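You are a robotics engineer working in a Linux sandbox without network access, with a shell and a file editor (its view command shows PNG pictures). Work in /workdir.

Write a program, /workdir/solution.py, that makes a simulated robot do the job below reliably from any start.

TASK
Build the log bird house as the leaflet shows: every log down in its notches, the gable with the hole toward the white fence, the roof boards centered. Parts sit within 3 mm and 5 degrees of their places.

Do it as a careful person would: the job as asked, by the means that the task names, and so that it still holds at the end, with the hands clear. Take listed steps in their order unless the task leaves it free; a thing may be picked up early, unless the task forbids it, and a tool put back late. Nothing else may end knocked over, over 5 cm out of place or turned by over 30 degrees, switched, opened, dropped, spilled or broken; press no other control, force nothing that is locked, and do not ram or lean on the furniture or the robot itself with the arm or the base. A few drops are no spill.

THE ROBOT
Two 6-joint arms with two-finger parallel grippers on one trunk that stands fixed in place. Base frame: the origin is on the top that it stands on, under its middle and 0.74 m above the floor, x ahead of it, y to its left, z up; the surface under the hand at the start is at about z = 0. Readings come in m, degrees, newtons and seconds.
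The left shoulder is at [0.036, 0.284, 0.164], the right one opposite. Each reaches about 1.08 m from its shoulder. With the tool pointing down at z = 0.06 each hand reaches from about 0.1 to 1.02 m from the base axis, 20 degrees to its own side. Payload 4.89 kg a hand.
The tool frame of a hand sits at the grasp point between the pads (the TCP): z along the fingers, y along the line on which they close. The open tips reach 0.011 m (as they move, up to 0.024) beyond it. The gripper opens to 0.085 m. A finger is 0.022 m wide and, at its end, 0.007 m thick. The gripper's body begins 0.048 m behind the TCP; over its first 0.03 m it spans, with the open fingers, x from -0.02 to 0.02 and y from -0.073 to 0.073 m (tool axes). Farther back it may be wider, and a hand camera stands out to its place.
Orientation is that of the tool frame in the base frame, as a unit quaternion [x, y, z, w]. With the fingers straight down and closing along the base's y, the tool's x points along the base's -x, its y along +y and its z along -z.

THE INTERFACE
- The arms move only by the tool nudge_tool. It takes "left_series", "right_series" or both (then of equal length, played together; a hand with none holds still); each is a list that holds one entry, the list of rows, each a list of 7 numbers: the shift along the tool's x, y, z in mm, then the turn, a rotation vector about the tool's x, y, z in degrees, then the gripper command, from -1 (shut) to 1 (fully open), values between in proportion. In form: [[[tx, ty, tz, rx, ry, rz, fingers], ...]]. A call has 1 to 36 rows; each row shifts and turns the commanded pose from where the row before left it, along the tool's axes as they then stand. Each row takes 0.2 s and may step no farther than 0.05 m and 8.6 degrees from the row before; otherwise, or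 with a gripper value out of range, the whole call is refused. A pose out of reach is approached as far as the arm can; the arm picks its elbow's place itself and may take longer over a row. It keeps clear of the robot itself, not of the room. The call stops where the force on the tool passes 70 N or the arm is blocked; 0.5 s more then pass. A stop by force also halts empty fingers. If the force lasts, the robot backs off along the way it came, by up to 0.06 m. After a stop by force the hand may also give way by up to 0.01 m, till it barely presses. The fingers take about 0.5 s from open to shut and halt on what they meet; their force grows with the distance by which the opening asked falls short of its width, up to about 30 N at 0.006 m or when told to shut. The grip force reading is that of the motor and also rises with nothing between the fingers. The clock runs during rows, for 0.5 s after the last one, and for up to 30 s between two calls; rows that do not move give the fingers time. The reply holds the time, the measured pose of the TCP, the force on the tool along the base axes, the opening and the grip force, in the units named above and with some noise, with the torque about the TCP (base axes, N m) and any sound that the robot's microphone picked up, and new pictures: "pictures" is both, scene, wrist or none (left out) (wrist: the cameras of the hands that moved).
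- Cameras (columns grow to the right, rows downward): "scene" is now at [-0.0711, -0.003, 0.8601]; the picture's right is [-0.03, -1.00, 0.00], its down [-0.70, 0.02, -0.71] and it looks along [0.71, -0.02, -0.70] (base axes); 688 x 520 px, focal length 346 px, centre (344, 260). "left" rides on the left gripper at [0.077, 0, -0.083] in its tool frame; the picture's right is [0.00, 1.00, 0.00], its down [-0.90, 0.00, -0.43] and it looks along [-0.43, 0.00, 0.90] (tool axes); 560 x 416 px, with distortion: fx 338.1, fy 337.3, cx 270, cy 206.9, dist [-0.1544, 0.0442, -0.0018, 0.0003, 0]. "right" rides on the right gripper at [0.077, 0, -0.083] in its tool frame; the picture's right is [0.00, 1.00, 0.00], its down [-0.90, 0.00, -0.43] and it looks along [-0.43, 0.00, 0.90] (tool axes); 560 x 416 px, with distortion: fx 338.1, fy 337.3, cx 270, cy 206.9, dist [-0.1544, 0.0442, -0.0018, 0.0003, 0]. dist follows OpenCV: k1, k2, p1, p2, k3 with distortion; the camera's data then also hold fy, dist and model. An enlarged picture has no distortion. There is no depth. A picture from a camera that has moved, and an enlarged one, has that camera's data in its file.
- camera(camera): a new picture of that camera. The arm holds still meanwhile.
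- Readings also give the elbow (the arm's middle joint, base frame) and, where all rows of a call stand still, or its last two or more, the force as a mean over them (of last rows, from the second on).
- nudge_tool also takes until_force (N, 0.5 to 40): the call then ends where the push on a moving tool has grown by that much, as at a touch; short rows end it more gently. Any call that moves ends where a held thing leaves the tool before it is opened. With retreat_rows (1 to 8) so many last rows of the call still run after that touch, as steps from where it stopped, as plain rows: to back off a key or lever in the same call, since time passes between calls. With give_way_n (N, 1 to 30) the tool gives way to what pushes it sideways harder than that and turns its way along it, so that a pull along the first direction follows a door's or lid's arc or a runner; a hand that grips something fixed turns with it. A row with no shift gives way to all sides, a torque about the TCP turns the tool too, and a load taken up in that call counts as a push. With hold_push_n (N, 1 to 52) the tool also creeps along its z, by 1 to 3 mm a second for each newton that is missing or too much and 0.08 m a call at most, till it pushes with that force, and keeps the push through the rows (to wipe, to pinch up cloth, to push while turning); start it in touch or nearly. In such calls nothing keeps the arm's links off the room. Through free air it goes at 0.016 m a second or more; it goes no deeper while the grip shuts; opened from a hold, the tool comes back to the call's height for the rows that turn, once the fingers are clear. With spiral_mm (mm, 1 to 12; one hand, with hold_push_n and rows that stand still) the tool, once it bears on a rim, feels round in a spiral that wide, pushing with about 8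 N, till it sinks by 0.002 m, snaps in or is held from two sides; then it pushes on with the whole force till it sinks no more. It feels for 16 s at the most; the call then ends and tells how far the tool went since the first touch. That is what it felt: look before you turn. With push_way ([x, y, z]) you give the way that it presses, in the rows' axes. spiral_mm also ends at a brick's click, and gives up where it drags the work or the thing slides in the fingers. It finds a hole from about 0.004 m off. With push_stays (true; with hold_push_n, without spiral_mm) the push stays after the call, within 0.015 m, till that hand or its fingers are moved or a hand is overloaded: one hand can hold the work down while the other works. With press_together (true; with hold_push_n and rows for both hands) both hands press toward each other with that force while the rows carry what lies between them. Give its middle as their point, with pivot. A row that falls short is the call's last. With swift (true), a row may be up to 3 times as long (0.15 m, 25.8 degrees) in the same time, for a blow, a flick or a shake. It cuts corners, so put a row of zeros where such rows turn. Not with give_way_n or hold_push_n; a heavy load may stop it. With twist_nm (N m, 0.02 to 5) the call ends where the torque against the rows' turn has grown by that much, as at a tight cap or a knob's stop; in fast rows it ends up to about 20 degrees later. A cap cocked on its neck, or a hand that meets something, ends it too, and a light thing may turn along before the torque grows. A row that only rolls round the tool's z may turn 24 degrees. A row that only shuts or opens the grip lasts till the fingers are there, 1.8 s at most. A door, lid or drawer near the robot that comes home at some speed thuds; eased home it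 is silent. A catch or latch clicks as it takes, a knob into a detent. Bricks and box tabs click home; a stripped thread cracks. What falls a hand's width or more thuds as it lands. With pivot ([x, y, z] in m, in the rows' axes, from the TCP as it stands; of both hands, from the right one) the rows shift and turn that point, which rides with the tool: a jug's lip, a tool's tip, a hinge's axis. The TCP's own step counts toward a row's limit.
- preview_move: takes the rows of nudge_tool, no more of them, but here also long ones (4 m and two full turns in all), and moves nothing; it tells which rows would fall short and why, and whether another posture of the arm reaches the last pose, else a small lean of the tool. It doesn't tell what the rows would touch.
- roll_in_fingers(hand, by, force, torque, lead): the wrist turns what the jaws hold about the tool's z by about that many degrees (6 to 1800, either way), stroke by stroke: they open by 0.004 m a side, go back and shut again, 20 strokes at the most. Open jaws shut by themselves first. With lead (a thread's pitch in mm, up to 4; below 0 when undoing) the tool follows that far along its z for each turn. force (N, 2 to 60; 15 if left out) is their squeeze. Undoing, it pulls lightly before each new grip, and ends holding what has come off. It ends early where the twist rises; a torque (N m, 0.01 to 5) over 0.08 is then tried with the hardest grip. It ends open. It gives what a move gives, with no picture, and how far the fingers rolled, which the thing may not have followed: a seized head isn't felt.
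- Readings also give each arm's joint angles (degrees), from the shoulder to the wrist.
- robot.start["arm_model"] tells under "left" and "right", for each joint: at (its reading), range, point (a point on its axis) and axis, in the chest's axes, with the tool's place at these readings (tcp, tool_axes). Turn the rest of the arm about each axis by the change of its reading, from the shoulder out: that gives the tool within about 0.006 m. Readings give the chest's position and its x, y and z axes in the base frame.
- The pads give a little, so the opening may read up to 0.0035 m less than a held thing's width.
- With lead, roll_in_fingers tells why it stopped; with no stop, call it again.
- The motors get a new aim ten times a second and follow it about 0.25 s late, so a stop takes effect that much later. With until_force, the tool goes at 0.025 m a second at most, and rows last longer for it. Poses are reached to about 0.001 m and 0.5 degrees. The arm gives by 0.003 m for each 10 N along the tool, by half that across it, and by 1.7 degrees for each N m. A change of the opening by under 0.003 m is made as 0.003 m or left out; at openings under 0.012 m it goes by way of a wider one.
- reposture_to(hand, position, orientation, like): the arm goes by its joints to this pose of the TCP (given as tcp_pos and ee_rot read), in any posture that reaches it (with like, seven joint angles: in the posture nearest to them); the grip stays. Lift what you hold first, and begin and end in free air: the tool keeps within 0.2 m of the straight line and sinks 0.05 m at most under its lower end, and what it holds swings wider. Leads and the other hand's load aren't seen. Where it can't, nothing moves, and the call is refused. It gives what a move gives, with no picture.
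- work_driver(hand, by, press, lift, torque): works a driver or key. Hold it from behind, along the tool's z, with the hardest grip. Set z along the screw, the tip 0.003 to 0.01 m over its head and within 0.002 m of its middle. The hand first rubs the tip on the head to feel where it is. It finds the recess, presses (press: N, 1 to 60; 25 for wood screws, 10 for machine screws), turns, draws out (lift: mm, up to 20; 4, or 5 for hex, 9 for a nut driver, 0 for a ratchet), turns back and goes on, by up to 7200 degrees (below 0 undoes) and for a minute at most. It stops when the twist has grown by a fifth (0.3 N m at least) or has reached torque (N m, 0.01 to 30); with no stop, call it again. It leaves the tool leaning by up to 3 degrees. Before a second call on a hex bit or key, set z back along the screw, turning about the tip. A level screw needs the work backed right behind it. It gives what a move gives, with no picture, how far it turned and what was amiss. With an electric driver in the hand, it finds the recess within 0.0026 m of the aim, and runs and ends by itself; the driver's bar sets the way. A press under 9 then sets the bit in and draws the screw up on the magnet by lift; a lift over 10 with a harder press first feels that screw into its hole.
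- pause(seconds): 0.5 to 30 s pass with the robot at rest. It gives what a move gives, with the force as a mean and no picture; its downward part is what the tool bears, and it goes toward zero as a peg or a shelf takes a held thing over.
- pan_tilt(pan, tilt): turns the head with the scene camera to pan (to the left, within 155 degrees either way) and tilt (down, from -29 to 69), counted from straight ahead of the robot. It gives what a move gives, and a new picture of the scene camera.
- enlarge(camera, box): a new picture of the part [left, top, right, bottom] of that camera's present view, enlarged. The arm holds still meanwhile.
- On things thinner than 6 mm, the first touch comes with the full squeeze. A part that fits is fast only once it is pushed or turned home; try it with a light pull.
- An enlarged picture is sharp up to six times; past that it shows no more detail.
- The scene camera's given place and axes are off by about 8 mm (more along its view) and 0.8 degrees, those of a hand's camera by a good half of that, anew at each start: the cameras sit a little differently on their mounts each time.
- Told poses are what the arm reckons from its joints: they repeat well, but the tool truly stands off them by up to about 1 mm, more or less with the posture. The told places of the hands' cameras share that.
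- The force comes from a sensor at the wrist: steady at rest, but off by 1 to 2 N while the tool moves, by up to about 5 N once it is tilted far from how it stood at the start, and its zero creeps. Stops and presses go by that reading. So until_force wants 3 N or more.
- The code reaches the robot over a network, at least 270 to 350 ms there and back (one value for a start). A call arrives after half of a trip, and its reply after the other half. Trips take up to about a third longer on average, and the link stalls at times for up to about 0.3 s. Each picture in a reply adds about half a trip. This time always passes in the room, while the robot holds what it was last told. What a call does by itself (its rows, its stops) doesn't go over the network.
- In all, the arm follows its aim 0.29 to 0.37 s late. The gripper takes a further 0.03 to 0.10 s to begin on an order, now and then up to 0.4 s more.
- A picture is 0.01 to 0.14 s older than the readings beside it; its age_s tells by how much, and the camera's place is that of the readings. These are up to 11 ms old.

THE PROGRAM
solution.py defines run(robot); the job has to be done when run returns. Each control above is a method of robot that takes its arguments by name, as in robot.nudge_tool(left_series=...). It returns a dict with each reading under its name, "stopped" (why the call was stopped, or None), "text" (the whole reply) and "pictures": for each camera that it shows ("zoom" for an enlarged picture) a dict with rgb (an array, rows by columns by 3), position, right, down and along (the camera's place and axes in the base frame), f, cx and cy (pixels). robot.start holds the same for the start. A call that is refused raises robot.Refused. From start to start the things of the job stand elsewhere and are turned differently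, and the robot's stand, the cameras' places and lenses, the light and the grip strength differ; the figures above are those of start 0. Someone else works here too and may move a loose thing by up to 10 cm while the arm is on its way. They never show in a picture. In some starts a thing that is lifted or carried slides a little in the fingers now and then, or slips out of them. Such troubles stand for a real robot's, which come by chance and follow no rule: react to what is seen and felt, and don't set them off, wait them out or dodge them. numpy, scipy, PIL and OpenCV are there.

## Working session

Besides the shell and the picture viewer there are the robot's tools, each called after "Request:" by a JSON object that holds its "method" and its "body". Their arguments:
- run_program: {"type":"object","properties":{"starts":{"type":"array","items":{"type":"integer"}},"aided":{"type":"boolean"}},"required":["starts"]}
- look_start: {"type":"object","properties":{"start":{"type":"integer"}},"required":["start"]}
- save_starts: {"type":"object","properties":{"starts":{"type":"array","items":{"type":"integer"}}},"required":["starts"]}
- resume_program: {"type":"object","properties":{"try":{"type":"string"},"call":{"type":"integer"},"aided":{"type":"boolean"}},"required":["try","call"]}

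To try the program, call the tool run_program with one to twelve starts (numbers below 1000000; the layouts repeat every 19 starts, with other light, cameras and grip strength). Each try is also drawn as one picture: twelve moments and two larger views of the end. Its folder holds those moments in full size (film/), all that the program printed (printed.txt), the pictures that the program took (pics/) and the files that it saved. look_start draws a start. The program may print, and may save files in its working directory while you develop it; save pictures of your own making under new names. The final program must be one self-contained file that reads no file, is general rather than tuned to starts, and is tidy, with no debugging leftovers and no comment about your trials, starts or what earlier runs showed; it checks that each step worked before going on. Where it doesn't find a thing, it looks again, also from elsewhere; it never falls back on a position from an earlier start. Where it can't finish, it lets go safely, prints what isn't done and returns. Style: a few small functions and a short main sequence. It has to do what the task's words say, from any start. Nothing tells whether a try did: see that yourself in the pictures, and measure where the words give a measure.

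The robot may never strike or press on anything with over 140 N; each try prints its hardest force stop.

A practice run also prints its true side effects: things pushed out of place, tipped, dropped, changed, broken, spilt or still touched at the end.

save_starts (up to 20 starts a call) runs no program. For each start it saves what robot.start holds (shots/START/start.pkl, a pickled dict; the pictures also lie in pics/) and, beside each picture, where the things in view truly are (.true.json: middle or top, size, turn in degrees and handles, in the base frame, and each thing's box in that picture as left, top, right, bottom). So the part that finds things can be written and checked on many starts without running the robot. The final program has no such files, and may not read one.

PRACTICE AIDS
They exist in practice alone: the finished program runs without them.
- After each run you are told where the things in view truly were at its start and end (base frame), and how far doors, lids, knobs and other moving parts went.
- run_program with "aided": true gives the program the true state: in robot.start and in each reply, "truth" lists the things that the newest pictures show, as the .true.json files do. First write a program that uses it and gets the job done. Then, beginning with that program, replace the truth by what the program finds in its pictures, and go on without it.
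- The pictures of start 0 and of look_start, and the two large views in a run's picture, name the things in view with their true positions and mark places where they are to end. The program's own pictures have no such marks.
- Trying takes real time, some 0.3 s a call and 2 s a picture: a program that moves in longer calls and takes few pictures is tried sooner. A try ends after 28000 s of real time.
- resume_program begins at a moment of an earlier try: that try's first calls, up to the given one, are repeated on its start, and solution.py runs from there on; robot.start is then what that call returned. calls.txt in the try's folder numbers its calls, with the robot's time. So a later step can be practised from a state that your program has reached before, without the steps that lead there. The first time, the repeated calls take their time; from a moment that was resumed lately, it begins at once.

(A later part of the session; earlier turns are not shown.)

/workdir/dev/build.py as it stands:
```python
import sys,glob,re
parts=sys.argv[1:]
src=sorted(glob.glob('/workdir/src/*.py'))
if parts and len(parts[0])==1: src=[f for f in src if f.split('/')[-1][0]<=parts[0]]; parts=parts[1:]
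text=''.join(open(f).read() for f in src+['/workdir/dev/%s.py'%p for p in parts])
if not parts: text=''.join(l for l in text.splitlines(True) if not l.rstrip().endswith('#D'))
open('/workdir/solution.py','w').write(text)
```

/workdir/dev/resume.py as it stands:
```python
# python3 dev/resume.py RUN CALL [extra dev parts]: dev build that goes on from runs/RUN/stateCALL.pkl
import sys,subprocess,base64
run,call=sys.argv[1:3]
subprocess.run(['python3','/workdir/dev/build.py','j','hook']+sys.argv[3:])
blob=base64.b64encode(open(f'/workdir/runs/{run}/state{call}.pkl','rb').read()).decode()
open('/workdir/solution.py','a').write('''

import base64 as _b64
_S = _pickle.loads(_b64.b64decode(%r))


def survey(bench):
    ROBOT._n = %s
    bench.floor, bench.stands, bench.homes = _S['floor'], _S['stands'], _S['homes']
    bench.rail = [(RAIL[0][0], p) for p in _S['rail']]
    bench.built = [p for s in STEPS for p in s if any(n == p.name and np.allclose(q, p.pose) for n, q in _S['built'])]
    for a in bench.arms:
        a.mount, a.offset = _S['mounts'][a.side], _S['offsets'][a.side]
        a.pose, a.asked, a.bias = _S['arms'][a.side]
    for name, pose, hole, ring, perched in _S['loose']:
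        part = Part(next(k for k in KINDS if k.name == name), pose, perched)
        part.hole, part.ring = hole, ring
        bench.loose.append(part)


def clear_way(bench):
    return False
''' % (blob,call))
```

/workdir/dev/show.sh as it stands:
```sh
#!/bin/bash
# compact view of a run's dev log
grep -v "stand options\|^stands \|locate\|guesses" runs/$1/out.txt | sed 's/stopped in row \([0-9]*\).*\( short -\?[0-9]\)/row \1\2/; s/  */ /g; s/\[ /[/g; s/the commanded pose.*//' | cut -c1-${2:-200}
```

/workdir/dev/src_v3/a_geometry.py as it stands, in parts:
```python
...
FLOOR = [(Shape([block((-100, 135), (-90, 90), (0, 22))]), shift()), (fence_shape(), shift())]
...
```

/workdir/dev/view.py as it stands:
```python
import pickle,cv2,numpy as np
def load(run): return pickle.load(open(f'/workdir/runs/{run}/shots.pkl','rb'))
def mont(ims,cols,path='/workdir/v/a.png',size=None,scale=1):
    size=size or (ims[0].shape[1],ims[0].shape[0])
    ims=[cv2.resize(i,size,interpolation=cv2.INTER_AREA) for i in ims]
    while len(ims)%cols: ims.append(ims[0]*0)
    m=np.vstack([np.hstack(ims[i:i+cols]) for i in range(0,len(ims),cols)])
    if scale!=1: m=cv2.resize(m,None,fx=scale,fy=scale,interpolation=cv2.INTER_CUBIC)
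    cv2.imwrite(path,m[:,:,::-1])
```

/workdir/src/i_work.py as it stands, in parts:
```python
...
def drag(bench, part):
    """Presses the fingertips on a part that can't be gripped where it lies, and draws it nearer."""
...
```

Request:
{"method": "run_program", "body": {"starts": [22,30,23,27,33,37,19,20]}}

```text
start 22: the program ran to its end; ended at 1471 s after 580 calls; force stops 0; side effects: none; picture: runs/018_start22/film.png
truly, at the start (base frame, m): bird house floor middle [0.837, 0.049, 0.022], turned 92.0 degrees; short log middle [0.636, -0.12, 0.011], turned 62.0 degrees; short log middle [0.633, 0.042, 0.011], turned 50.0 degrees; short log middle [0.645, -0.233, 0.011], turned 178.0 degrees; short log middle [0.696, -0.284, 0.011], turned 175.0 degrees; short log middle [0.684, -0.354, 0.011], turned -5.0 degrees; short log middle [0.588, -0.427, 0.011], turned -23.0 degrees; long log middle [0.874, -0.126, 0.011], turned -2.0 degrees; long log middle [0.836, -0.17, 0.011], turned 179.0 degrees; long log middle [0.912, -0.226, 0.011], turned -178.0 degrees; long log middle [0.923, -0.281, 0.011], turned -176.0 degrees; long log middle [0.905, -0.33, 0.011], turned -180.0 degrees; long log middle [0.883, -0.448, 0.011], turned -123.0 degrees; long log middle [0.865, 0.289, 0.011], turned 6.0 degrees; entrance gable middle [0.609, 0.264, 0.03], turned 95.0 degrees; plain gable middle [0.681, 0.277, 0.03], turned 73.0 degrees
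truly, at the end (base frame, m): bird house floor middle [0.837, 0.049, 0.022], turned 92.0 degrees; short log middle [0.759, 0.046, 0.055], turned 92.0 degrees; short log middle [0.759, 0.046, 0.033], turned 92.0 degrees; short log middle [0.879, 0.05, 0.055], turned 92.0 degrees; short log middle [0.759, 0.047, 0.077], turned -88.0 degrees; short log middle [0.879, 0.05, 0.033], turned -88.0 degrees; short log middle [0.879, 0.05, 0.077], turned -88.0 degrees; long log middle [0.818, 0.093, 0.044], turned 2.0 degrees; long log middle [0.821, 0.003, 0.044], turned -178.0 degrees; long log middle [0.82, 0.004, 0.088], turned -179.0 degrees; long log middle [0.818, 0.094, 0.088], turned -179.0 degrees; long log middle [0.82, 0.003, 0.066], turned -178.0 degrees; long log middle [0.818, 0.093, 0.066], turned 2.0 degrees; long log middle [0.818, 0.049, 0.146], turned 2.0 degrees; entrance gable middle [0.879, 0.05, 0.118], turned 92.0 degrees; plain gable middle [0.759, 0.047, 0.118], turned 92.0 degrees
Looking again: the long log slipped out of the fingers.
Looking again: the long log slipped out of the fingers.
Looking again: the gable is not seen in the fingers as it should be.
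The bird house is built.

start 30: the program crashed; ended at 68 s after 24 calls; force stops 0; side effects: none; picture: runs/018_start30/film.png
truly, at the start (base frame, m): bird house floor middle [0.827, -0.094, 0.022], turned 92.0 degrees; short log middle [0.688, -0.216, 0.011], turned -177.0 degrees; short log middle [0.732, -0.28, 0.011], turned -179.0 degrees; short log middle [0.645, -0.057, 0.011], turned 81.0 degrees; short log middle [0.651, -0.354, 0.011], turned 167.0 degrees; short log middle [0.774, -0.547, 0.011], turned -67.0 degrees; short log middle [0.572, -0.538, 0.011], turned 168.0 degrees; long log middle [0.929, -0.222, 0.011], turned -175.0 degrees; long log middle [0.925, -0.269, 0.011], turned 179.0 degrees; long log middle [0.879, -0.326, 0.011], turned 179.0 degrees; long log middle [0.91, -0.385, 0.011], turned -179.0 degrees; long log middle [0.91, -0.427, 0.011], turned -179.0 degrees; long log middle [0.919, -0.57, 0.011], turned -146.0 degrees; long log middle [0.907, 0.13, 0.011], turned 4.0 degrees; entrance gable middle [0.767, 0.17, 0.03], turned 89.0 degrees; plain gable middle [0.631, 0.127, 0.03], turned 122.0 degrees
truly, at the end (base frame, m): bird house floor middle [0.827, -0.094, 0.022], turned 92.0 degrees; short log middle [0.688, -0.216, 0.011], turned -177.0 degrees; short log middle [0.732, -0.28, 0.011], turned -179.0 degrees; short log middle [0.645, -0.057, 0.011], turned 81.0 degrees; short log middle [0.651, -0.354, 0.011], turned 167.0 degrees; short log middle [0.774, -0.547, 0.011], turned -67.0 degrees; short log middle [0.572, -0.538, 0.011], turned 168.0 degrees; long log middle [0.929, -0.222, 0.011], turned -175.0 degrees; long log middle [0.925, -0.269, 0.011], turned 179.0 degrees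; long log middle [0.879, -0.326, 0.011], turned 179.0 degrees; long log middle [0.91, -0.385, 0.011], turned -179.0 degrees; long log middle [0.91, -0.427, 0.011], turned -179.0 degrees; long log middle [0.919, -0.57, 0.011], turned -146.0 degrees; long log middle [0.907, 0.13, 0.011], turned 4.0 degrees; entrance gable middle [0.767, 0.17, 0.03], turned 89.0 degrees; plain gable middle [0.631, 0.127, 0.03], turned 122.0 degrees
Stopped: the views of the floor do not agree.
Traceback (most recent call last):
  File "solution.py", line 1701, in run
    _run(ROBOT)
    ~~~~^^^^^^^
  File "solution.py", line 1618, in run
    stage(bench)
    ~~~~~^^^^^^^
  File "solution.py", line 1599, in put_stands_back
    bench.park(bench.homes)
    ~~~~~~~~~~^^^^^^^^^^^^^
  File "solution.py", line 1143, in park
    wrong = [i for i, stand in enumerate(self.stands) if max(gap(stand, goals[i]) / np.array([0.015, 4])) > 1]
                                                                        ~~~~~^^^
IndexError: list index out of range

start 23: the program ran to its end; ended at 1248 s after 482 calls; force stops 0; side effects: none; picture: runs/018_start23/film.png
truly, at the start (base frame, m): bird house floor middle [0.854, -0.03, 0.022], turned 89.0 degrees; short log middle [0.703, -0.153, 0.011], turned 180.0 degrees; short log middle [0.689, -0.2, 0.011], turned 175.0 degrees; short log middle [0.689, -0.262, 0.011], turned 0.0 degrees; short log middle [0.656, -0.333, 0.011], turned 6.0 degrees; short log middle [0.873, -0.554, 0.011], turned -166.0 degrees; short log middle [0.684, -0.533, 0.011], turned 99.0 degrees; long log middle [0.913, -0.168, 0.011], turned -178.0 degrees; long log middle [0.906, -0.223, 0.011], turned 178.0 degrees; long log middle [0.895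, -0.272, 0.011], turned -174.0 degrees; long log middle [0.892, -0.327, 0.011], turned -175.0 degrees; long log middle [0.863, -0.387, 0.011], turned 177.0 degrees; long log middle [0.902, -0.468, 0.011], turned -171.0 degrees; long log middle [0.663, -0.025, 0.011], turned 118.0 degrees; entrance gable middle [0.769, 0.199, 0.03], turned 85.0 degrees; plain gable middle [0.688, 0.168, 0.03], turned -115.0 degrees
truly, at the end (base frame, m): bird house floor middle [0.854, -0.03, 0.022], turned 89.0 degrees; short log middle [0.777, -0.028, 0.033], turned -91.0 degrees; short log middle [0.777, -0.028, 0.055], turned -91.0 degrees; short log middle [0.897, -0.031, 0.033], turned -92.0 degrees; short log middle [0.897, -0.031, 0.055], turned -91.0 degrees; short log middle [0.897, -0.031, 0.077], turned -92.0 degrees; short log middle [0.777, -0.028, 0.077], turned -92.0 degrees; long log middle [0.838, 0.015, 0.044], turned 179.0 degrees; long log middle [0.838, -0.029, 0.146], turned 178.0 degrees; long log middle [0.836, -0.074, 0.066], turned 178.0 degrees; long log middle [0.838, 0.015, 0.066], turned 178.0 degrees; long log middle [0.836, -0.074, 0.088], turned 178.0 degrees; long log middle [0.839, 0.016, 0.088], turned 178.0 degrees; long log middle [0.836, -0.074, 0.044], turned 178.0 degrees; entrance gable middle [0.897, -0.03, 0.118], turned 89.0 degrees; plain gable middle [0.777, -0.027, 0.118], turned -92.0 degrees
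The bird house is built.

start 27: the simulator could not run this start; take another

start 33: the program ran to its end; ended at 1884 s after 704 calls; force stops 0; side effects: none; picture: runs/018_start33/film.png
truly, at the start (base frame, m): bird house floor middle [0.833, 0.03, 0.022], turned 90.0 degrees; short log middle [0.662, -0.01, 0.011], turned 88.0 degrees; short log middle [0.722, -0.154, 0.011], turned -31.0 degrees; short log middle [0.612, -0.072, 0.011], turned -96.0 degrees; short log middle [0.642, -0.259, 0.011], turned 175.0 degrees; short log middle [0.668, -0.32, 0.011], turned -171.0 degrees; short log middle [0.622, -0.449, 0.011], turned -79.0 degrees; long log middle [0.897, -0.111, 0.011], turned -1.0 degrees; long log middle [0.933, -0.179, 0.011], turned -178.0 degrees; long log middle [0.921, -0.244, 0.011], turned 171.0 degrees; long log middle [0.997, 0.053, 0.011], turned -103.0 degrees; long log middle [0.847, -0.391, 0.011], turned -167.0 degrees; long log middle [0.992, -0.436, 0.011], turned 97.0 degrees; long log middle [0.91, 0.17, 0.011], turned -179.0 degrees; entrance gable middle [0.773, 0.348, 0.03], turned 89.0 degrees; plain gable middle [0.657, 0.221, 0.03], turned -148.0 degrees
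truly, at the end (base frame, m): bird house floor middle [0.83, 0.03, 0.022], turned 89.0 degrees; short log middle [0.753, 0.031, 0.033], turned 89.0 degrees; short log middle [0.873, 0.03, 0.033], turned -91.0 degrees; short log middle [0.753, 0.031, 0.055], turned 90.0 degrees; short log middle [0.753, 0.031, 0.077], turned -90.0 degrees; short log middle [0.873, 0.03, 0.055], turned 90.0 degrees; short log middle [0.873, 0.03, 0.077], turned 90.0 degrees; long log middle [0.812, -0.014, 0.044], turned -1.0 degrees; long log middle [0.813, 0.03, 0.146], turned 179.0 degrees; long log middle [0.813, -0.014, 0.066], turned 179.0 degrees; long log middle [0.814, 0.075, 0.044], turned 179.0 degrees; long log middle [0.813, 0.076, 0.066], turned 0.0 degrees; long log middle [0.813, -0.015, 0.088], turned 0.0 degrees; long log middle [0.814, 0.075, 0.088], turned 180.0 degrees; entrance gable middle [0.874, 0.029, 0.118], turned -91.0 degrees; plain gable middle [0.753, 0.031, 0.118], turned -90.0 degrees
Looking again: the long log slipped out of the fingers.
Looking again: the right hand missed its part.
Looking again: the right hand missed its part.
Looking again: the right hand missed its part.
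Looking again: the right hand missed its part.
Looking again: the short log in layer 2 does not go down.
Looking again: the right arm did not get through (stopped in row 7 (right hand): the held thing left the tool; the commanded pose is now the measured one).
Looking again: the long log slipped out of the fingers.
Looking again: the roof board slipped out of the fingers.
The bird house is built.

start 37: the program ran to its end; ended at 1716 s after 656 calls; force stops 0; side effects: none; picture: runs/018_start37/film.png
truly, at the start (base frame, m): bird house floor middle [0.901, 0.04, 0.022], turned 92.0 degrees; short log middle [0.712, -0.14, 0.011], turned -176.0 degrees; short log middle [0.673, -0.017, 0.011], turned -166.0 degrees; short log middle [0.717, -0.21, 0.011], turned 176.0 degrees; short log middle [0.695, -0.28, 0.011], turned -178.0 degrees; short log middle [0.692, -0.326, 0.011], turned -179.0 degrees; short log middle [0.684, -0.433, 0.011], turned 168.0 degrees; long log middle [0.902, -0.098, 0.011], turned -179.0 degrees; long log middle [0.918, -0.194, 0.011], turned -171.0 degrees; long log middle [0.871, -0.429, 0.011], turned 172.0 degrees; long log middle [0.925, -0.262, 0.011], turned 180.0 degrees; long log middle [0.92, -0.335, 0.011], turned -175.0 degrees; long log middle [0.902, -0.379, 0.011], turned 180.0 degrees; long log middle [0.889, 0.175, 0.011], turned 177.0 degrees; entrance gable middle [0.622, 0.348, 0.03], turned -167.0 degrees; plain gable middle [0.717, 0.148, 0.03], turned 69.0 degrees
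truly, at the end (base frame, m): bird house floor middle [0.901, 0.04, 0.022], turned 92.0 degrees; short log middle [0.824, 0.037, 0.033], turned -88.0 degrees; short log middle [0.943, 0.041, 0.033], turned -88.0 degrees; short log middle [0.824, 0.037, 0.055], turned 92.0 degrees; short log middle [0.824, 0.037, 0.077], turned 93.0 degrees; short log middle [0.944, 0.041, 0.055], turned -88.0 degrees; long log middle [0.885, -0.006, 0.044], turned -178.0 degrees; long log middle [0.884, 0.039, 0.146], turned -178.0 degrees; long log middle [0.886, -0.006, 0.066], turned 2.0 degrees; long log middle [0.882, 0.084, 0.066], turned -178.0 degrees; long log middle [0.882, 0.084, 0.088], turned -178.0 degrees; long log middle [0.886, -0.005, 0.088], turned 2.0 degrees; long log middle [0.882, 0.084, 0.044], turned -178.0 degrees; entrance gable middle [0.944, 0.041, 0.118], turned -88.0 degrees; plain gable middle [0.824, 0.037, 0.118], turned 93.0 degrees; green roof board middle [0.882, 0.071, 0.139], turned 92.0 degrees
Looking again: the right arm did not get through (stopped in row 8 (right hand): the held thing left the tool; the commanded pose is now the measured one).
Looking again: the right hand missed its part.
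Looking again: the gable slipped out of the fingers.
Looking again: the roof board slipped out of the fingers.
The bird house is built.

start 19: the program ran to its end; ended at 1263 s after 395 calls; force stops 0; side effects: none; picture: runs/018_start19/film.png
truly, at the start (base frame, m): bird house floor middle [0.824, 0.031, 0.022], turned 93.0 degrees; short log middle [0.71, -0.106, 0.011], turned 174.0 degrees; short log middle [0.721, -0.192, 0.011], turned -159.0 degrees; short log middle [0.738, -0.331, 0.011], turned 7.0 degrees; short log middle [0.719, -0.272, 0.011], turned 171.0 degrees; short log middle [0.685, -0.479, 0.011], turned 5.0 degrees; short log middle [0.687, -0.407, 0.011], turned 159.0 degrees; long log middle [0.907, -0.117, 0.011], turned 178.0 degrees; long log middle [0.926, -0.173, 0.011], turned 173.0 degrees; long log middle [0.919, -0.219, 0.011], turned -180.0 degrees; long log middle [0.918, -0.266, 0.011], turned -179.0 degrees; long log middle [0.921, -0.469, 0.011], turned -152.0 degrees; long log middle [0.929, -0.344, 0.011], turned 25.0 degrees; long log middle [0.835, 0.163, 0.011], turned -176.0 degrees; entrance gable middle [0.73, 0.285, 0.03], turned 102.0 degrees; plain gable middle [0.654, 0.206, 0.03], turned 79.0 degrees
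truly, at the end (base frame, m): bird house floor middle [0.873, 0.047, 0.022], turned 91.0 degrees; short log middle [0.62, 0.0, 0.011], turned 90.0 degrees; short log middle [0.721, -0.192, 0.011], turned -159.0 degrees; short log middle [0.71, -0.32, 0.011], turned 120.0 degrees; short log middle [0.619, -0.279, 0.011], turned 120.0 degrees; short log middle [0.685, -0.479, 0.011], turned 5.0 degrees; short log middle [0.687, -0.407, 0.011], turned 159.0 degrees; long log middle [0.907, -0.117, 0.011], turned 178.0 degrees; long log middle [0.926, -0.173, 0.011], turned 173.0 degrees; long log middle [0.919, -0.219, 0.011], turned -180.0 degrees; long log middle [0.918, -0.266, 0.011], turned -179.0 degrees; long log middle [0.921, -0.469, 0.011], turned -152.0 degrees; long log middle [0.929, -0.344, 0.011], turned 25.0 degrees; long log middle [0.835, 0.163, 0.011], turned -176.0 degrees; entrance gable middle [0.73, 0.285, 0.03], turned 102.0 degrees; plain gable middle [0.654, 0.206, 0.03], turned 79.0 degrees
Looking again: the house is not seen where it should be.
Looking again: the house is not seen where it should be.
Looking again: the house is not seen where it should be.
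Looking again: the house is not seen where it should be.
Looking again: the house is not seen where it should be.
Looking again: the house is not seen where it should be.
Looking again: the house is not seen where it should be.
Looking again: the house is not seen where it should be.
Looking again: the house is not seen where it should be.
Looking again: the house is not seen where it should be.
Looking again: the house is not seen where it should be.
Looking again: the house is not seen where it should be.
Looking again: the house is not seen where it should be.
Looking again: the house is not seen where it should be.
Stopped: too many tries have failed.
Not done: short log in layer 1, short log in layer 1, long log in layer 1, long log in layer 1, short log in layer 2, short log in layer 2, long log in layer 2, long log in layer 2, short log in layer

start 20: the program ran to its end; ended at 1076 s after 433 calls; force stops 0; side effects: none; picture: runs/018_start20/film.png
truly, at the start (base frame, m): bird house floor middle [0.877, 0.027, 0.022], turned 87.0 degrees; short log middle [0.663, -0.102, 0.011], turned 175.0 degrees; short log middle [0.697, -0.175, 0.011], turned 169.0 degrees; short log middle [0.676, -0.377, 0.011], turned 7.0 degrees; short log middle [0.714, -0.273, 0.011], turned 180.0 degrees; short log middle [0.69, -0.229, 0.011], turned 1.0 degrees; short log middle [0.641, -0.486, 0.011], turned -7.0 degrees; long log middle [0.933, -0.106, 0.011], turned 178.0 degrees; long log middle [0.917, -0.155, 0.011], turned 176.0 degrees; long log middle [0.907, -0.222, 0.011], turned -179.0 degrees; long log middle [0.798, -0.317, 0.011], turned -179.0 degrees; long log middle [0.93, -0.479, 0.011], turned 152.0 degrees; long log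 middle [0.887, -0.364, 0.011], turned -174.0 degrees; long log middle [0.835, 0.167, 0.011], turned -171.0 degrees; entrance gable middle [0.613, 0.112, 0.03], turned -87.0 degrees; plain gable middle [0.675, 0.25, 0.03], turned -97.0 degrees
truly, at the end (base frame, m): bird house floor middle [0.877, 0.027, 0.022], turned 87.0 degrees; short log middle [0.919, 0.025, 0.055], turned -93.0 degrees; short log middle [0.799, 0.03, 0.077], turned -93.0 degrees; short log middle [0.919, 0.024, 0.077], turned -93.0 degrees; short log middle [0.799, 0.03, 0.055], turned -93.0 degrees; short log middle [0.92, 0.024, 0.033], turned -92.0 degrees; short log middle [0.8, 0.031, 0.033], turned -93.0 degrees; long log middle [0.858, -0.017, 0.044], turned 177.0 degrees; long log middle [0.857, -0.017, 0.066], turned 177.0 degrees; long log middle [0.86, 0.026, 0.146], turned 177.0 degrees; long log middle [0.862, 0.073, 0.066], turned -3.0 degrees; long log middle [0.862, 0.072, 0.088], turned 177.0 degrees; long log middle [0.857, -0.018, 0.088], turned -3.0 degrees; long log middle [0.862, 0.072, 0.044], turned 177.0 degrees; entrance gable middle [0.919, 0.024, 0.118], turned -93.0 degrees; plain gable middle [0.8, 0.03, 0.118], turned -93.0 degrees
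Looking again: the short log is not where it was.
The bird house is built.
```

```bash
cd /workdir
rm -rf dev/src_v4; cp -r src dev/src_v4; ls runs | tail -9; for s in 22 23 33 37 20; do echo == $s; bash dev/show.sh 018_start$s 150 | grep -A40 "^lower roof board call" | grep "seated\|Looking\|drag\|touch\|put"; done
```

```text
017_start11
017_start3
018_start19
018_start20
018_start22
018_start23
018_start30
018_start33
018_start37
== 22
 put left lower roof board [0. 62. 116.]
 seated 0.72 off 1.0 [0.07 -0.79 -0.09 -0.02 -0.23 -0.12]
 put left lower roof board [0. -62. 116.]
 seated 0.86 off 1.1 [-0.89 -0.05 -0.17 0.04 0.15 -0.36]
 put left upper roof board [0. 32. 140.]
 seated 0.73 off 1.1 [-0.07 0.57 -0.38 -0.01 -0.17 -0.26]
 drag right roof board [1006.4 22. -81.5] [-13.52 -119.24 0. ] [0.45 0.45 -0.77]
 touch [-0.33 0.13 0.92] [0. -1.4 0.9]
 dragged [-0.1 0.1 2.7]
 drag right roof board [991.5 -99.8 -81.6] [5.88 -39.57 0. ] [0.3 0.17 -0.94]
== 23
 put right lower roof board [0. -62. 116.]
 seated 0.95 off 0.6 [-0.06 0.15 -0.29 -0. 0.12 0.16]
 put left lower roof board [0. 62. 116.]
 seated 0.98 off 0.8 [-0.19 -0.44 0.55 0.03 0.11 -0.17]
 put left upper roof board [0. 32. 140.]
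 seated 0.95 off 0.6 [-0.4 0.25 -0.11 0.03 0.16 -0.02]
 put left upper roof board [0. -32. 140.]
== 33
 put left lower roof board [0. 62. 116.]
 seated 0.97 off 0.6 [0.09 0.27 -0.29 -0. -0.07 -0.12]
 put left lower roof board [0. -62. 116.]
 seated 0.96 off 0.5 [0.42 -0.15 -0.03 -0.02 -0.04 -0.06]
 put left upper roof board [0. 32. 140.]
 seated 0.91 off 0.7 [-0.09 0.13 -0.34 0.03 -0.04 -0.28]
Looking again: the roof board slipped out of the fingers.
== 37
 put left lower roof board [0. 62. 116.]
 seated 0.97 off 0.4 [0.04 0.13 0.01 -0.01 0.03 -0.2 ]
Looking again: the roof board slipped out of the fingers.
 put left lower roof board [0. -62. 116.]
 seated 0.97 off 1.0 [-0.59 0.11 0.08 -0. 0. -0.43]
 put left upper roof board [0. 32. 140.]
 seated 0.88 off 1.1 [-0.13 0.35 -0.61 0.02 -0.1 -0.28]
 put left upper roof board [0. -32. 140.]
== 20
 put left lower roof board [0. 62. 116.]
 seated 0.98 off 1.0 [-0.36 -0.38 -0.08 0. -0.02 -0.37]
 put left lower roof board [0. -62. 116.]
 seated 0.94 off 1.1 [-0.81 -0.27 -0.01 -0.03 -0.17 -0.31]
 put left upper roof board [0. 32. 140.]
 seated 0.90 off 1.1 [0.51 0.07 -0.62 0.05 -0.14 -0.32]
 put left upper roof board [0. -32. 140.]
```

View /workdir/runs/018_start22/film.png

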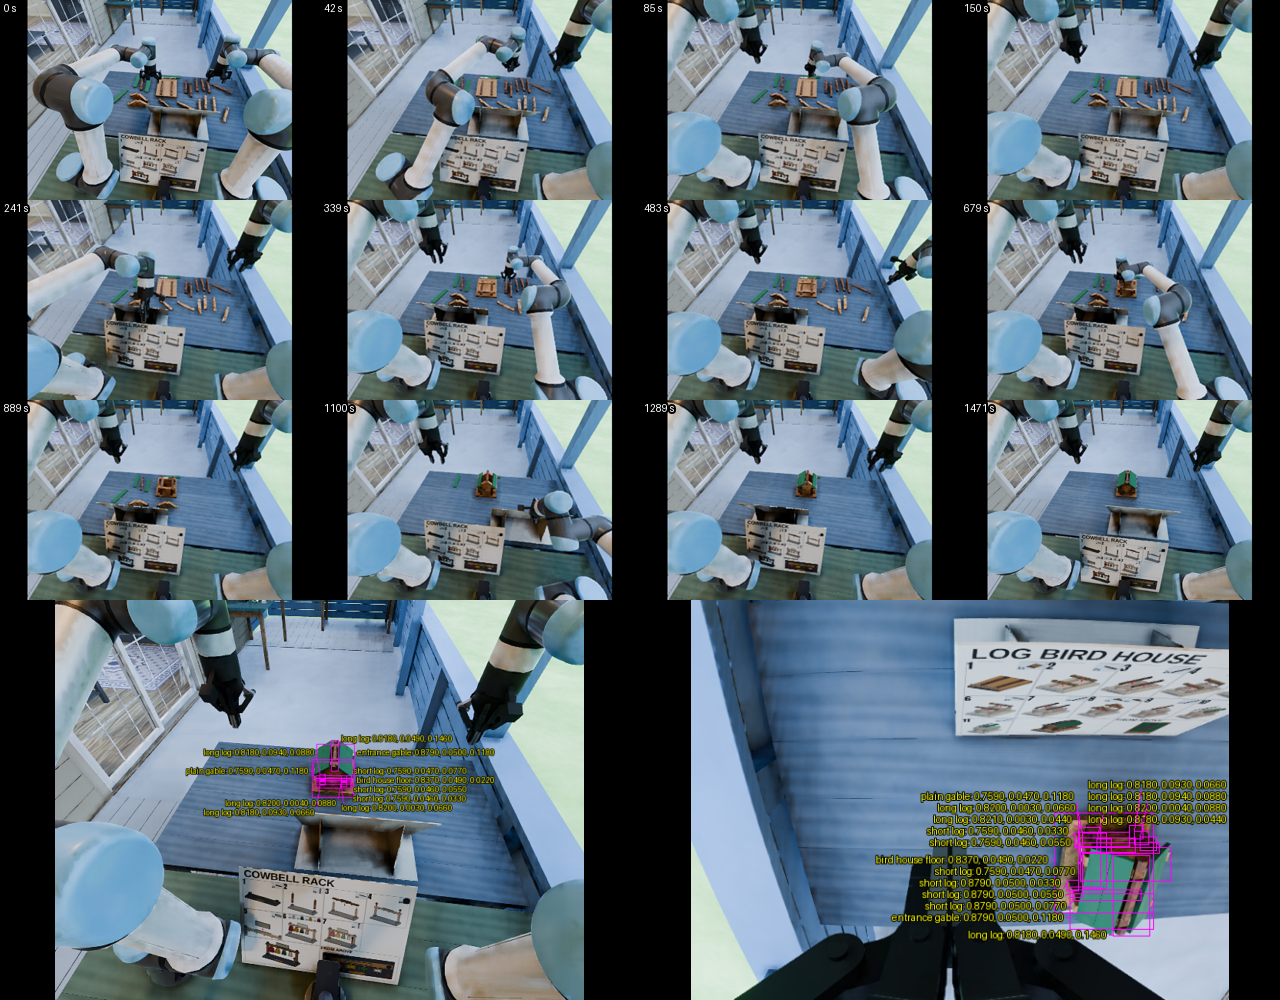

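```bash
cd /workdir; ls runs; ls runs/003*/pics runs/004*/pics runs/005*/pics 2>/dev/null | head -120 | tr '\n' ' '; ls v pics | head -50 | tr '\n' ' '; ls runs/018_start22/*.jpg | tail -4
```

```text
002_start1
003_start0
004_start0
005_start0
006_start0
007_start0
007_start1
007_start10
007_start11
007_start2
007_start3
007_start4
007_start5
007_start6
007_start7
007_start8
007_start9
008_start4
009_start0
010_start0
011_start0
012_start0
014_start0
014_start18
015_start0
016_start0
017_start11
017_start3
018_start19
018_start20
018_start22
018_start23
018_start30
018_start33
018_start37
runs/003_start0/pics: 000_left.json 000_left.png 000_right.json 000_right.png 000_scene.json 000_scene.png 004_left.json 004_left.png 004_scene.json 004_scene.png 005_zoom.json 005_zoom.png 006_zoom.json 006_zoom.png 007_zoom.json 007_zoom.png 009_left.json 009_left.png 011_left.json 011_left.png 012_left.json 012_left.png 013_right.json 013_right.png 015_right.json 015_right.png  runs/004_start0/pics: 000_left.json 000_left.png 000_right.json 000_right.png 000_scene.json 000_scene.png 004_right.json 004_right.png 005_right.json 005_right.png 006_zoom.json 006_zoom.png 007_zoom.json 007_zoom.png 008_zoom.json 008_zoom.png 010_zoom.json 010_zoom.png 011_zoom.json 011_zoom.png 012_zoom.json 012_zoom.png 013_zoom.json 013_zoom.png 014_zoom.json 014_zoom.png 015_zoom.json 015_zoom.png 021_left.json 021_left.png 023_left.json 023_left.png 024_scene.json 024_scene.png 028_left.json 028_left.png 030_left.json 030_left.png 031_zoom.json 031_zoom.png 035_left.json 035_left.png 036_zoom.json 036_zoom.png 037_zoom.json 037_zoom.png  runs/005_start0/pics: 000_left.json 000_left.png 000_right.json 000_right.png 000_scene.json 000_scene.png 005_left.json 005_left.png 007_left.json 007_left.png 011_left.json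 011_left.png 016_right.json 016_right.png 017_zoom.json 017_zoom.png 018_zoom.json 018_zoom.png 019_zoom.json 019_zoom.png 020_zoom.json 020_zoom.png 021_zoom.json 021_zoom.png 026_zoom.json 026_zoom.png 036_left.json 036_left.png 038_left.json 038_left.png 042_left.json 042_left.png 047_right.json 047_right.png 048_zoom.json 048_zoom.png 049_zoom.json 049_zoom.png 050_zoom.json 050_zoom.png 051_zoom.json 051_zoom.png 053_zoom.json pics:  v: a.png a.txt b.png d0.txt d2.txt dry_a.txt dry_b.txt s0_left.png s0_right.png s0_scene.png s1_left.png s1_right.png s1_scene.png s2_left.png s2_right.png s2_scene.png t.py runs/018_start22/n158_held.jpg
runs/018_start22/n159_house.jpg
runs/018_start22/n160_house.jpg
runs/018_start22/n161_seated.jpg
```

```bash
cd /workdir; for s in 22 33; do echo "=========== $s"; bash dev/show.sh 018_start$s 150 | grep -B4 -A3 "^Looking" | grep -v "^ house"; done
```

```text
=========== 22
 take right long log [873.3 -125.8 -1.5] +0/+0 lean 0
 match 0.92 [0.76 0.67 0.77 -0. -0.01 -0.03]
 width 19.9 None
 [call 128 t=348.1] stopped in row 5 (right hand): the held thing left the tool; 
Looking again: the long log slipped out of the fingers.
loose 2 17 s [635. -120. 63.] 0.84 | l [835. -170. -1.] 0.81 | l [877. -111. -12.] 0.91 | s [696. -284. -5.] 0.89 | l [911. -225. 1.] 0.70 | s [645. -
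long log in layer 1 call 133
 cost 0.0 
--
 take right long log [877.1 -111.3 -12. ] +0/+16 lean 0
 match 0.91 [-0.1 -0.46 0.47 -0. -0. 0.01]
 width 19.9 None
 [call 155 t=417.9] stopped in row 5 (right hand): the held thing left the tool; 
Looking again: the long log slipped out of the fingers.
loose 1 16 l [879. -104. -17.] 0.90 | s [634. -121. 63.] 0.89 | s [928. -226. 2.] 0.61
loose 9 16 s [644. -234. -2.] 0.86 | g [609. 264. -85.] 0.83 | g [681. 277. 73.] 0.77 | s [696. -284. -5.] 0.83 | l [905. -330. 0.] 0.78 | l [912. -22
long log in layer 1 call 180
--
 width 19.9 None
 held 0.46 w 19.9 [31.15 -0.34 -0.14 0. -0.01 -0.32]
 put left plain gable [-60. 0. 88.]
 held 0.31 w 20.8 [2.73 -0.46 -0.05 0.01 -0. -1.24]
Looking again: the gable is not seen in the fingers as it should be.
 set down [620. -0. -90.]
 [call 339 t=863.9] stopped in row 5 (left hand): the force on the tool changed by as much as was asked; 
loose 2 7 g [620. 29. -90.] 0.91 | g [608. 265. -85.] 0.87 | r [853. 232. 1.] 0.74
=========== 33
 take left long log [909.6 171.3 1.2] +0/+0 lean 0
 match 0.94 [0.58 -1.09 0.62 0. -0.01 -0.06]
 width 20.1 None
 [call 172 t=488.9] stopped in row 5 (left hand): the held thing left the tool; 
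Looking again: the long log slipped out of the fingers.
loose 2 16 l [934. -178. 2.] 0.88 | l [993. -436. -83.] 0.94 | l [912. 171. 1.] 0.91 | r [916. 235. 4.] 0.96 | r [900. 420. 13.] 0.93 | l [998. 54. 76
long log in layer 1 call 178
 cost 23.3 park
 take right long log [998.4 53.7 76.2] +80/+45 lean 0
 match 0.88 [-0.86 1.39 0.56 0. -0.04 0.76]
 [call 205 t=600.6] stopped in row 7 (right hand): the force on the tool changed by as much as was asked; 
 width 29.5 stopped in row 7 (right hand): the force on the tool changed by as much as was asked; 
Looking again: the right hand missed its part.
loose 3 16 l [911. 172. 1.] 0.83 | g [774. 348. -91.] 0.93 | s [612. -71. 84.] 0.92 | l [997. 54. 77.] 0.92 | r [924. 332. 7.] 0.96 | r [915. 235. 4.]
long log in layer 1 call 214
 cost 18.3 
 take right long log [997. 54.4 76.9] +80/+45 lean 0
 match 0.87 [0.03 -0.44 0.09 -0. 0.01 0.09]
 [call 219 t=641.5] stopped in row 7 (right hand): the force on the tool changed by as much as was asked; 
 width 30.1 stopped in row 7 (right hand): the force on the tool changed by as much as was asked; 
Looking again: the right hand missed its part.
loose 3 16 l [911. 172. 1.] 0.85 | g [774. 349. -91.] 0.93 | s [612. -71. 84.] 0.91 | l [997. 54. 77.] 0.91 | r [924. 332. 7.] 0.96 | r [915. 235. 4.]
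long log in layer 1 call 228
 cost 18.3 
 take right long log [997. 54.3 76.9] +80/+45 lean 0
 match 0.87 [-0.88 -0.26 0.28 -0. -0.02 0.08]
 [call 233 t=682.8] stopped in row 7 (right hand): the force on the tool changed by as much as was asked; 
 width 29.5 stopped in row 7 (right hand): the force on the tool changed by as much as was asked; 
Looking again: the right hand missed its part.
loose 3 16 l [911. 172. 1.] 0.86 | g [774. 349. -91.] 0.93 | s [612. -71. 84.] 0.90 | l [997. 55. 77.] 0.90 | r [924. 332. 7.] 0.96 | r [915. 235. 4.]
long log in layer 1 call 242
 cost 18.3 
 take right long log [997.2 54.6 77. ] +80/+45 lean 0
 match 0.90 [-1.56 -0.02 0.59 0. -0.04 0.06]
 [call 247 t=724.5] stopped in row 7 (right hand): the force on the tool changed by as much as was asked; 
 width 29.5 stopped in row 7 (right hand): the force on the tool changed by as much as was asked; 
Looking again: the right hand missed its part.
loose 3 16 l [911. 172. 1.] 0.83 | g [774. 349. -91.] 0.93 | l [933. -178. 2.] 0.93 | l [997. 54. 77.] 0.91 | r [924. 332. 7.] 0.96 | r [916. 235. 4.]
long log in layer 1 call 256
 cost 18.9 
--
 held 0.57 w 20.1 [-0.05 -0.03 -0. -0. -0. -0.01]
 [call 316 t=892.1] stopped in row 6 (left hand): the force on the tool changed by as much as was asked; 
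 down row 6 short 14.4 [-0.1 -0.1 0.4]
Looking again: the short log in layer 2 does not go down.
 set down [620. 40. 90.]
 [call 319 t=904.3] stopped in row 7 (left hand): the force on the tool changed by as much as was asked; 
loose 2 15 s [620. -41. -90.] 0.83 | l [911. 172. 1.] 0.73 | r [917. 237. 4.] 0.74
--
 width 20.1 None
 held 0.88 w 20.1 [-0.43 0.5 0.3 -0. 0.06 -0.07]
 put right long log in layer 3 [0. 45. 88.]
 [call 430 t=1165.0] stopped in row 7 (right hand): the held thing left the tool; 
Looking again: the right arm did not get through (stopped in row 7 (right hand): the held thing left the tool; 
loose 1 9 l [830. -72. -0.] 0.79
long log in layer 3 call 432
 cost 5.0 
--
 take right long log [756.8 -112.2 -0.7] +20/+16 lean 0
 match 0.94 [0.35 -0.64 0.08 0.02 0. -0.11]
 width 21.7 None
 [call 558 t=1512.6] stopped in row 5 (right hand): the held thing left the tool; 
Looking again: the long log slipped out of the fingers.
loose 1 5 l [761. -111. -2.] 0.79
ridge log call 561
 cost 1.4 
--
 take left roof board [870.6 585.6 29. ] -30/-16 lean 0
 match 0.95 [-2.1 -2.1 0.14 -0. 0.01 0. ]
 width 38.1 None
 [call 662 t=1768.8] stopped in row 5 (left hand): the held thing left the tool; 
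Looking again: the roof board slipped out of the fingers.
loose 1 1 r [868. 582. 29.] 0.96
upper roof board call 665
 cost 4.0 
```

```bash
cd /workdir; cat > /tmp/a.py <<'E'
import sys; sys.path.insert(0,'/workdir/dev')
from view import *
ims=[cv2.imread(f'/workdir/runs/004_start0/pics/{k:03d}_zoom.png')[:,:,::-1] for k in (12,13,14,15)]
ims+=[cv2.resize(cv2.imread(f)[:,:,::-1],(560,414),interpolation=cv2.INTER_AREA) for f in ('/workdir/runs/018_start22/n161_seated.jpg',sorted(__import__('glob').glob('/workdir/runs/018_start23/n*seated.jpg'))[-1])]
mont(ims,3,scale=1)
E
python3 /tmp/a.py
```

```text
(no output)
```

View /workdir/v/a.png

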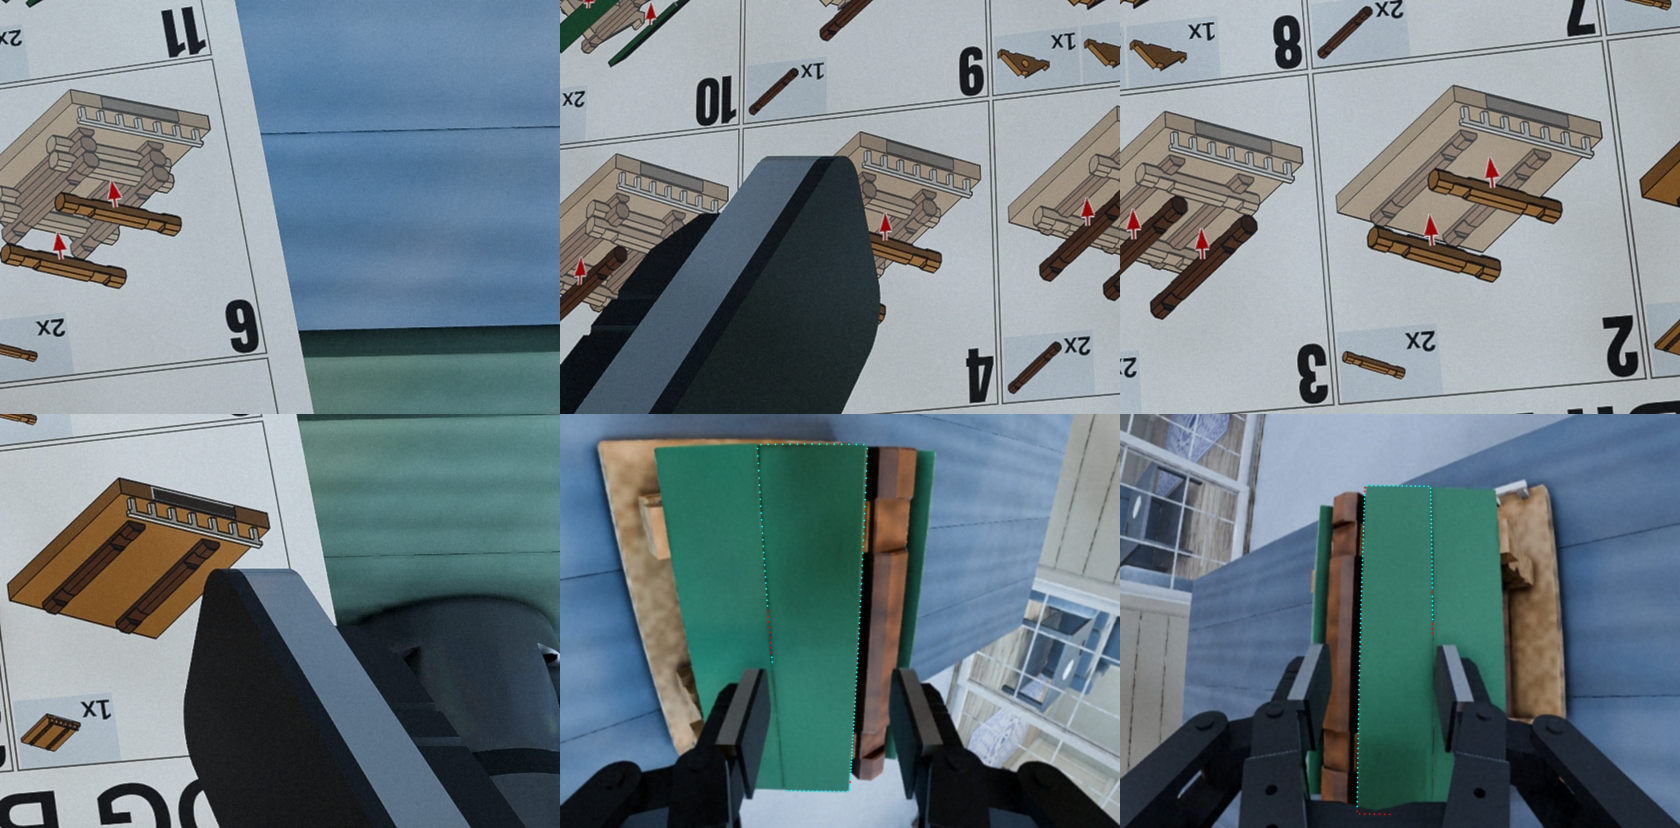

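```bash
cd /workdir; cat > /tmp/a.py <<'E'
import sys; sys.path.insert(0,'/workdir/dev')
from view import *
ims=[cv2.imread(f'/workdir/runs/004_start0/pics/{k:03d}_zoom.png')[::-1,::-1,::-1] for k in (6,7,8,10,11)]
mont(ims,3,scale=1)
E
python3 /tmp/a.py
```

```text
(no output)
```

View /workdir/v/a.png

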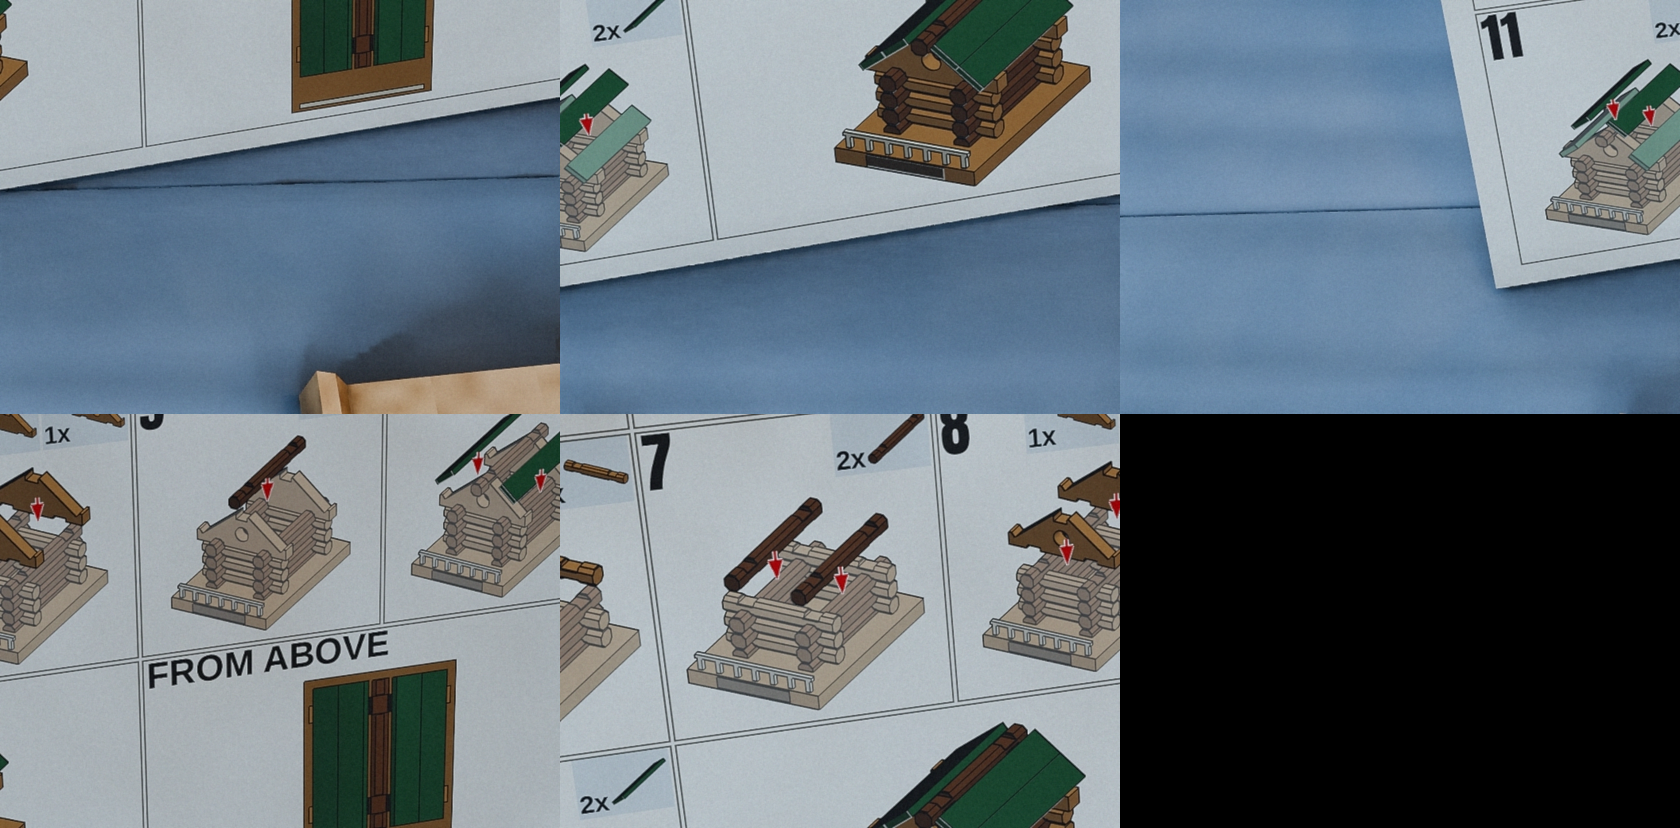

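```bash
cd /workdir; cat runs/018_start30/out.txt; echo; bash dev/show.sh 018_start19 200 | head -42 | tail -32; echo; for s in 20 22 23 33 37 19; do grep "calibration\|mount" runs/018_start$s/out.txt | cut -c1-130; done
```

```text
stands []
stands anew [(array([ 63.3, -76. ,   1. ]), np.float64(0.65)), (array([ 557.1,  -53.7, -177.4]), np.float64(0.52))]
calibration 6 [6.1  6.42 9.84 4.08 0.62 3.35] [-6.2   8.94  0.23 -0.11  0.08  0.38]
Stopped: the views of the floor do not agree.

 near gable [655. 205.3 78.9] 0.0
 near long log [835.3 161.6 4.1] 16.8
 near gable [731.1 283.7 -78.4] 0.0
short log in layer 1 call 66
 cost 2.6 
 take left short log [710.2 -106.9 -6. ] +20/+16 lean 0
 match 0.90 [-0.33 0.38 0.65 -0.01 0. 0.02]
 width 20.0 None
 held 0.86 w 20.0 [0.5 0.13 0.02 0. 0.02 0.17]
 put left short log in layer 1 [-60. 0. 33.]
 held 0.74 w 20.0 [-0.05 -0.03 -0.19 0. 0.02 -0.09]
 house 0.19 [806.4 23.5 1. ] [-0.52 -0.01 0.01]
Looking again: the house is not seen where it should be.
 set down [620. -0. 90.]
loose 3 20 g [655. 206. 79.] 0.93 | s [620. -1. -90.] 0.84 | l [836. 163. 4.] 0.77 | s [687. -408. -21.] 0.86 | s [685. -480. 5.] 0.89 | s [721. -194. 21.] 0.81 | s [719. -273. -9.] 0.81 | s [738. -33
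short log in layer 1 call 87
 cost 2.2 
 take right short log [719. -272.8 -8.9] +20/+16 lean 0
 match 0.83 [-0.46 0.44 0.59 -0. -0. -0.01]
 width 20.0 None
 held 0.85 w 20.0 [-0.2 0.12 0.28 0. 0.04 0.08]
 put right short log in layer 1 [-60. 0. 33.]
 held 0.66 w 20.0 [-0.05 0.18 -0.15 0. -0.01 -0.01]
 house 0.17 [804.6 23.1 1. ] [0.33 -0. -0.01]
Looking again: the house is not seen where it should be.
 set down [650. -280. 0.]
loose 4 19 s [721. -194. 21.] 0.86 | s [620. -1. -90.] 0.83 | l [907. -118. -2.] 0.76 | s [685. -480. 5.] 0.82 | s [687. -408. -21.] 0.81 | s [652. -281. 0.] 0.84 | l [836. 162. 4.] 0.74 | s [738. -33
short log in layer 1 call 111
 cost 2.2 
 take right short log [651.5 -281.2 0. ] +20/+16 lean 0
 match 0.84 [-0.3 0.69 0.52 -0. -0. 0.04]
 width 20.0 None

calibration 6 [0.38 0.53 0.35 1.23 0.38 0.42] [ 2.   -6.69 -0.07  0.   -0.01  0.14]
left mount [-4.26  0.76  0.45 -0.19 -0.34 -0.28] [859.6  27.8  -2.7]
calibration 6 [4.2  0.54 0.37 0.83 0.76 1.13] [-0.01 -1.83  0.08 -0.01  0.04  0.07]
right mount [ 3.11 -1.59  6.34  0.31 -0.26  0.04] [859.5  26.   -2.7]
calibration 6 [0.48 0.59 1.11 1.69 0.47 0.39] [-1.34 -2.24 -0.    0.04 -0.06 -0.29]
left mount [-3.65 -1.66 -2.21  0.11 -0.08  0.06] [818.8  48.2   1.8]
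calibration 6 [6.79 0.5  0.92 0.8  0.67 0.54] [ 1.17  0.14  0.09 -0.07  0.07  0.18]
right mount [ 1.26 -0.37  8.2  -0.2  -0.22 -0.06] [820.   48.4   1.9]
calibration 6 [0.82 0.68 1.57 2.3  8.21 0.98] [ 4.41  4.31 -0.2   0.03 -0.01  0.3 ]
left mount [ 3.32  6.22 -9.41 -0.28 -0.05 -0.44] [835.9 -28.4  -1.4]
calibration 6 [1.12 0.42 0.75 0.94 0.42 0.9 ] [ 1.15 -1.88 -0.21  0.03  0.08  0.05]
right mount [-0.55 -0.42  4.07 -0.2  -0.05  0.19] [837.  -30.3  -1.3]
calibration 6 [0.91 0.55 0.98 1.64 0.62 0.43] [-0.34 -4.86 -0.07  0.07 -0.01 -0.26]
left mount [-1.59 -1.34 -7.17 -0.51 -0.3   0.15] [814.5  31.    0.1]
calibration 6 [1.35 0.7  0.37 0.64 0.27 0.54] [ 1.59 -0.48  0.02  0.02 -0.04 -0.13]
right mount [ 1.8   1.91 -9.72  0.25  0.51 -0.36] [816.1  30.5   0. ]
calibration 6 [0.84 0.65 0.92 1.75 1.42 0.87] [-0.69  0.9  -0.09 -0.02  0.1   0.69]
left mount [-2.08 -0.49 -3.17  0.15 -0.   -0.04] [882.7  38.    2.1]
calibration 6 [1.49 0.38 0.96 2.66 0.57 0.51] [ 1.38  1.93  0.    0.01 -0.01 -0.08]
right mount [ 0.7   1.62  0.28 -0.37  0.21 -0.47] [884.   39.9   2.1]
calibration 6 [0.93 0.49 0.5  1.08 0.53 0.84] [-0.68  4.43  0.07 -0.03 -0.    0.04]
left mount [-1.3  -0.43  6.12  0.27  0.64  0.17] [806.7  28.    2.8]
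calibration 6 [0.77 0.38 0.52 0.45 0.53 1.47] [ 0.16  1.37  0.13 -0.04 -0.04  0.02]
right mount [ 3.01 -0.58 -0.42  0.57  0.05  0.26] [806.8  29.4   2.8]
```

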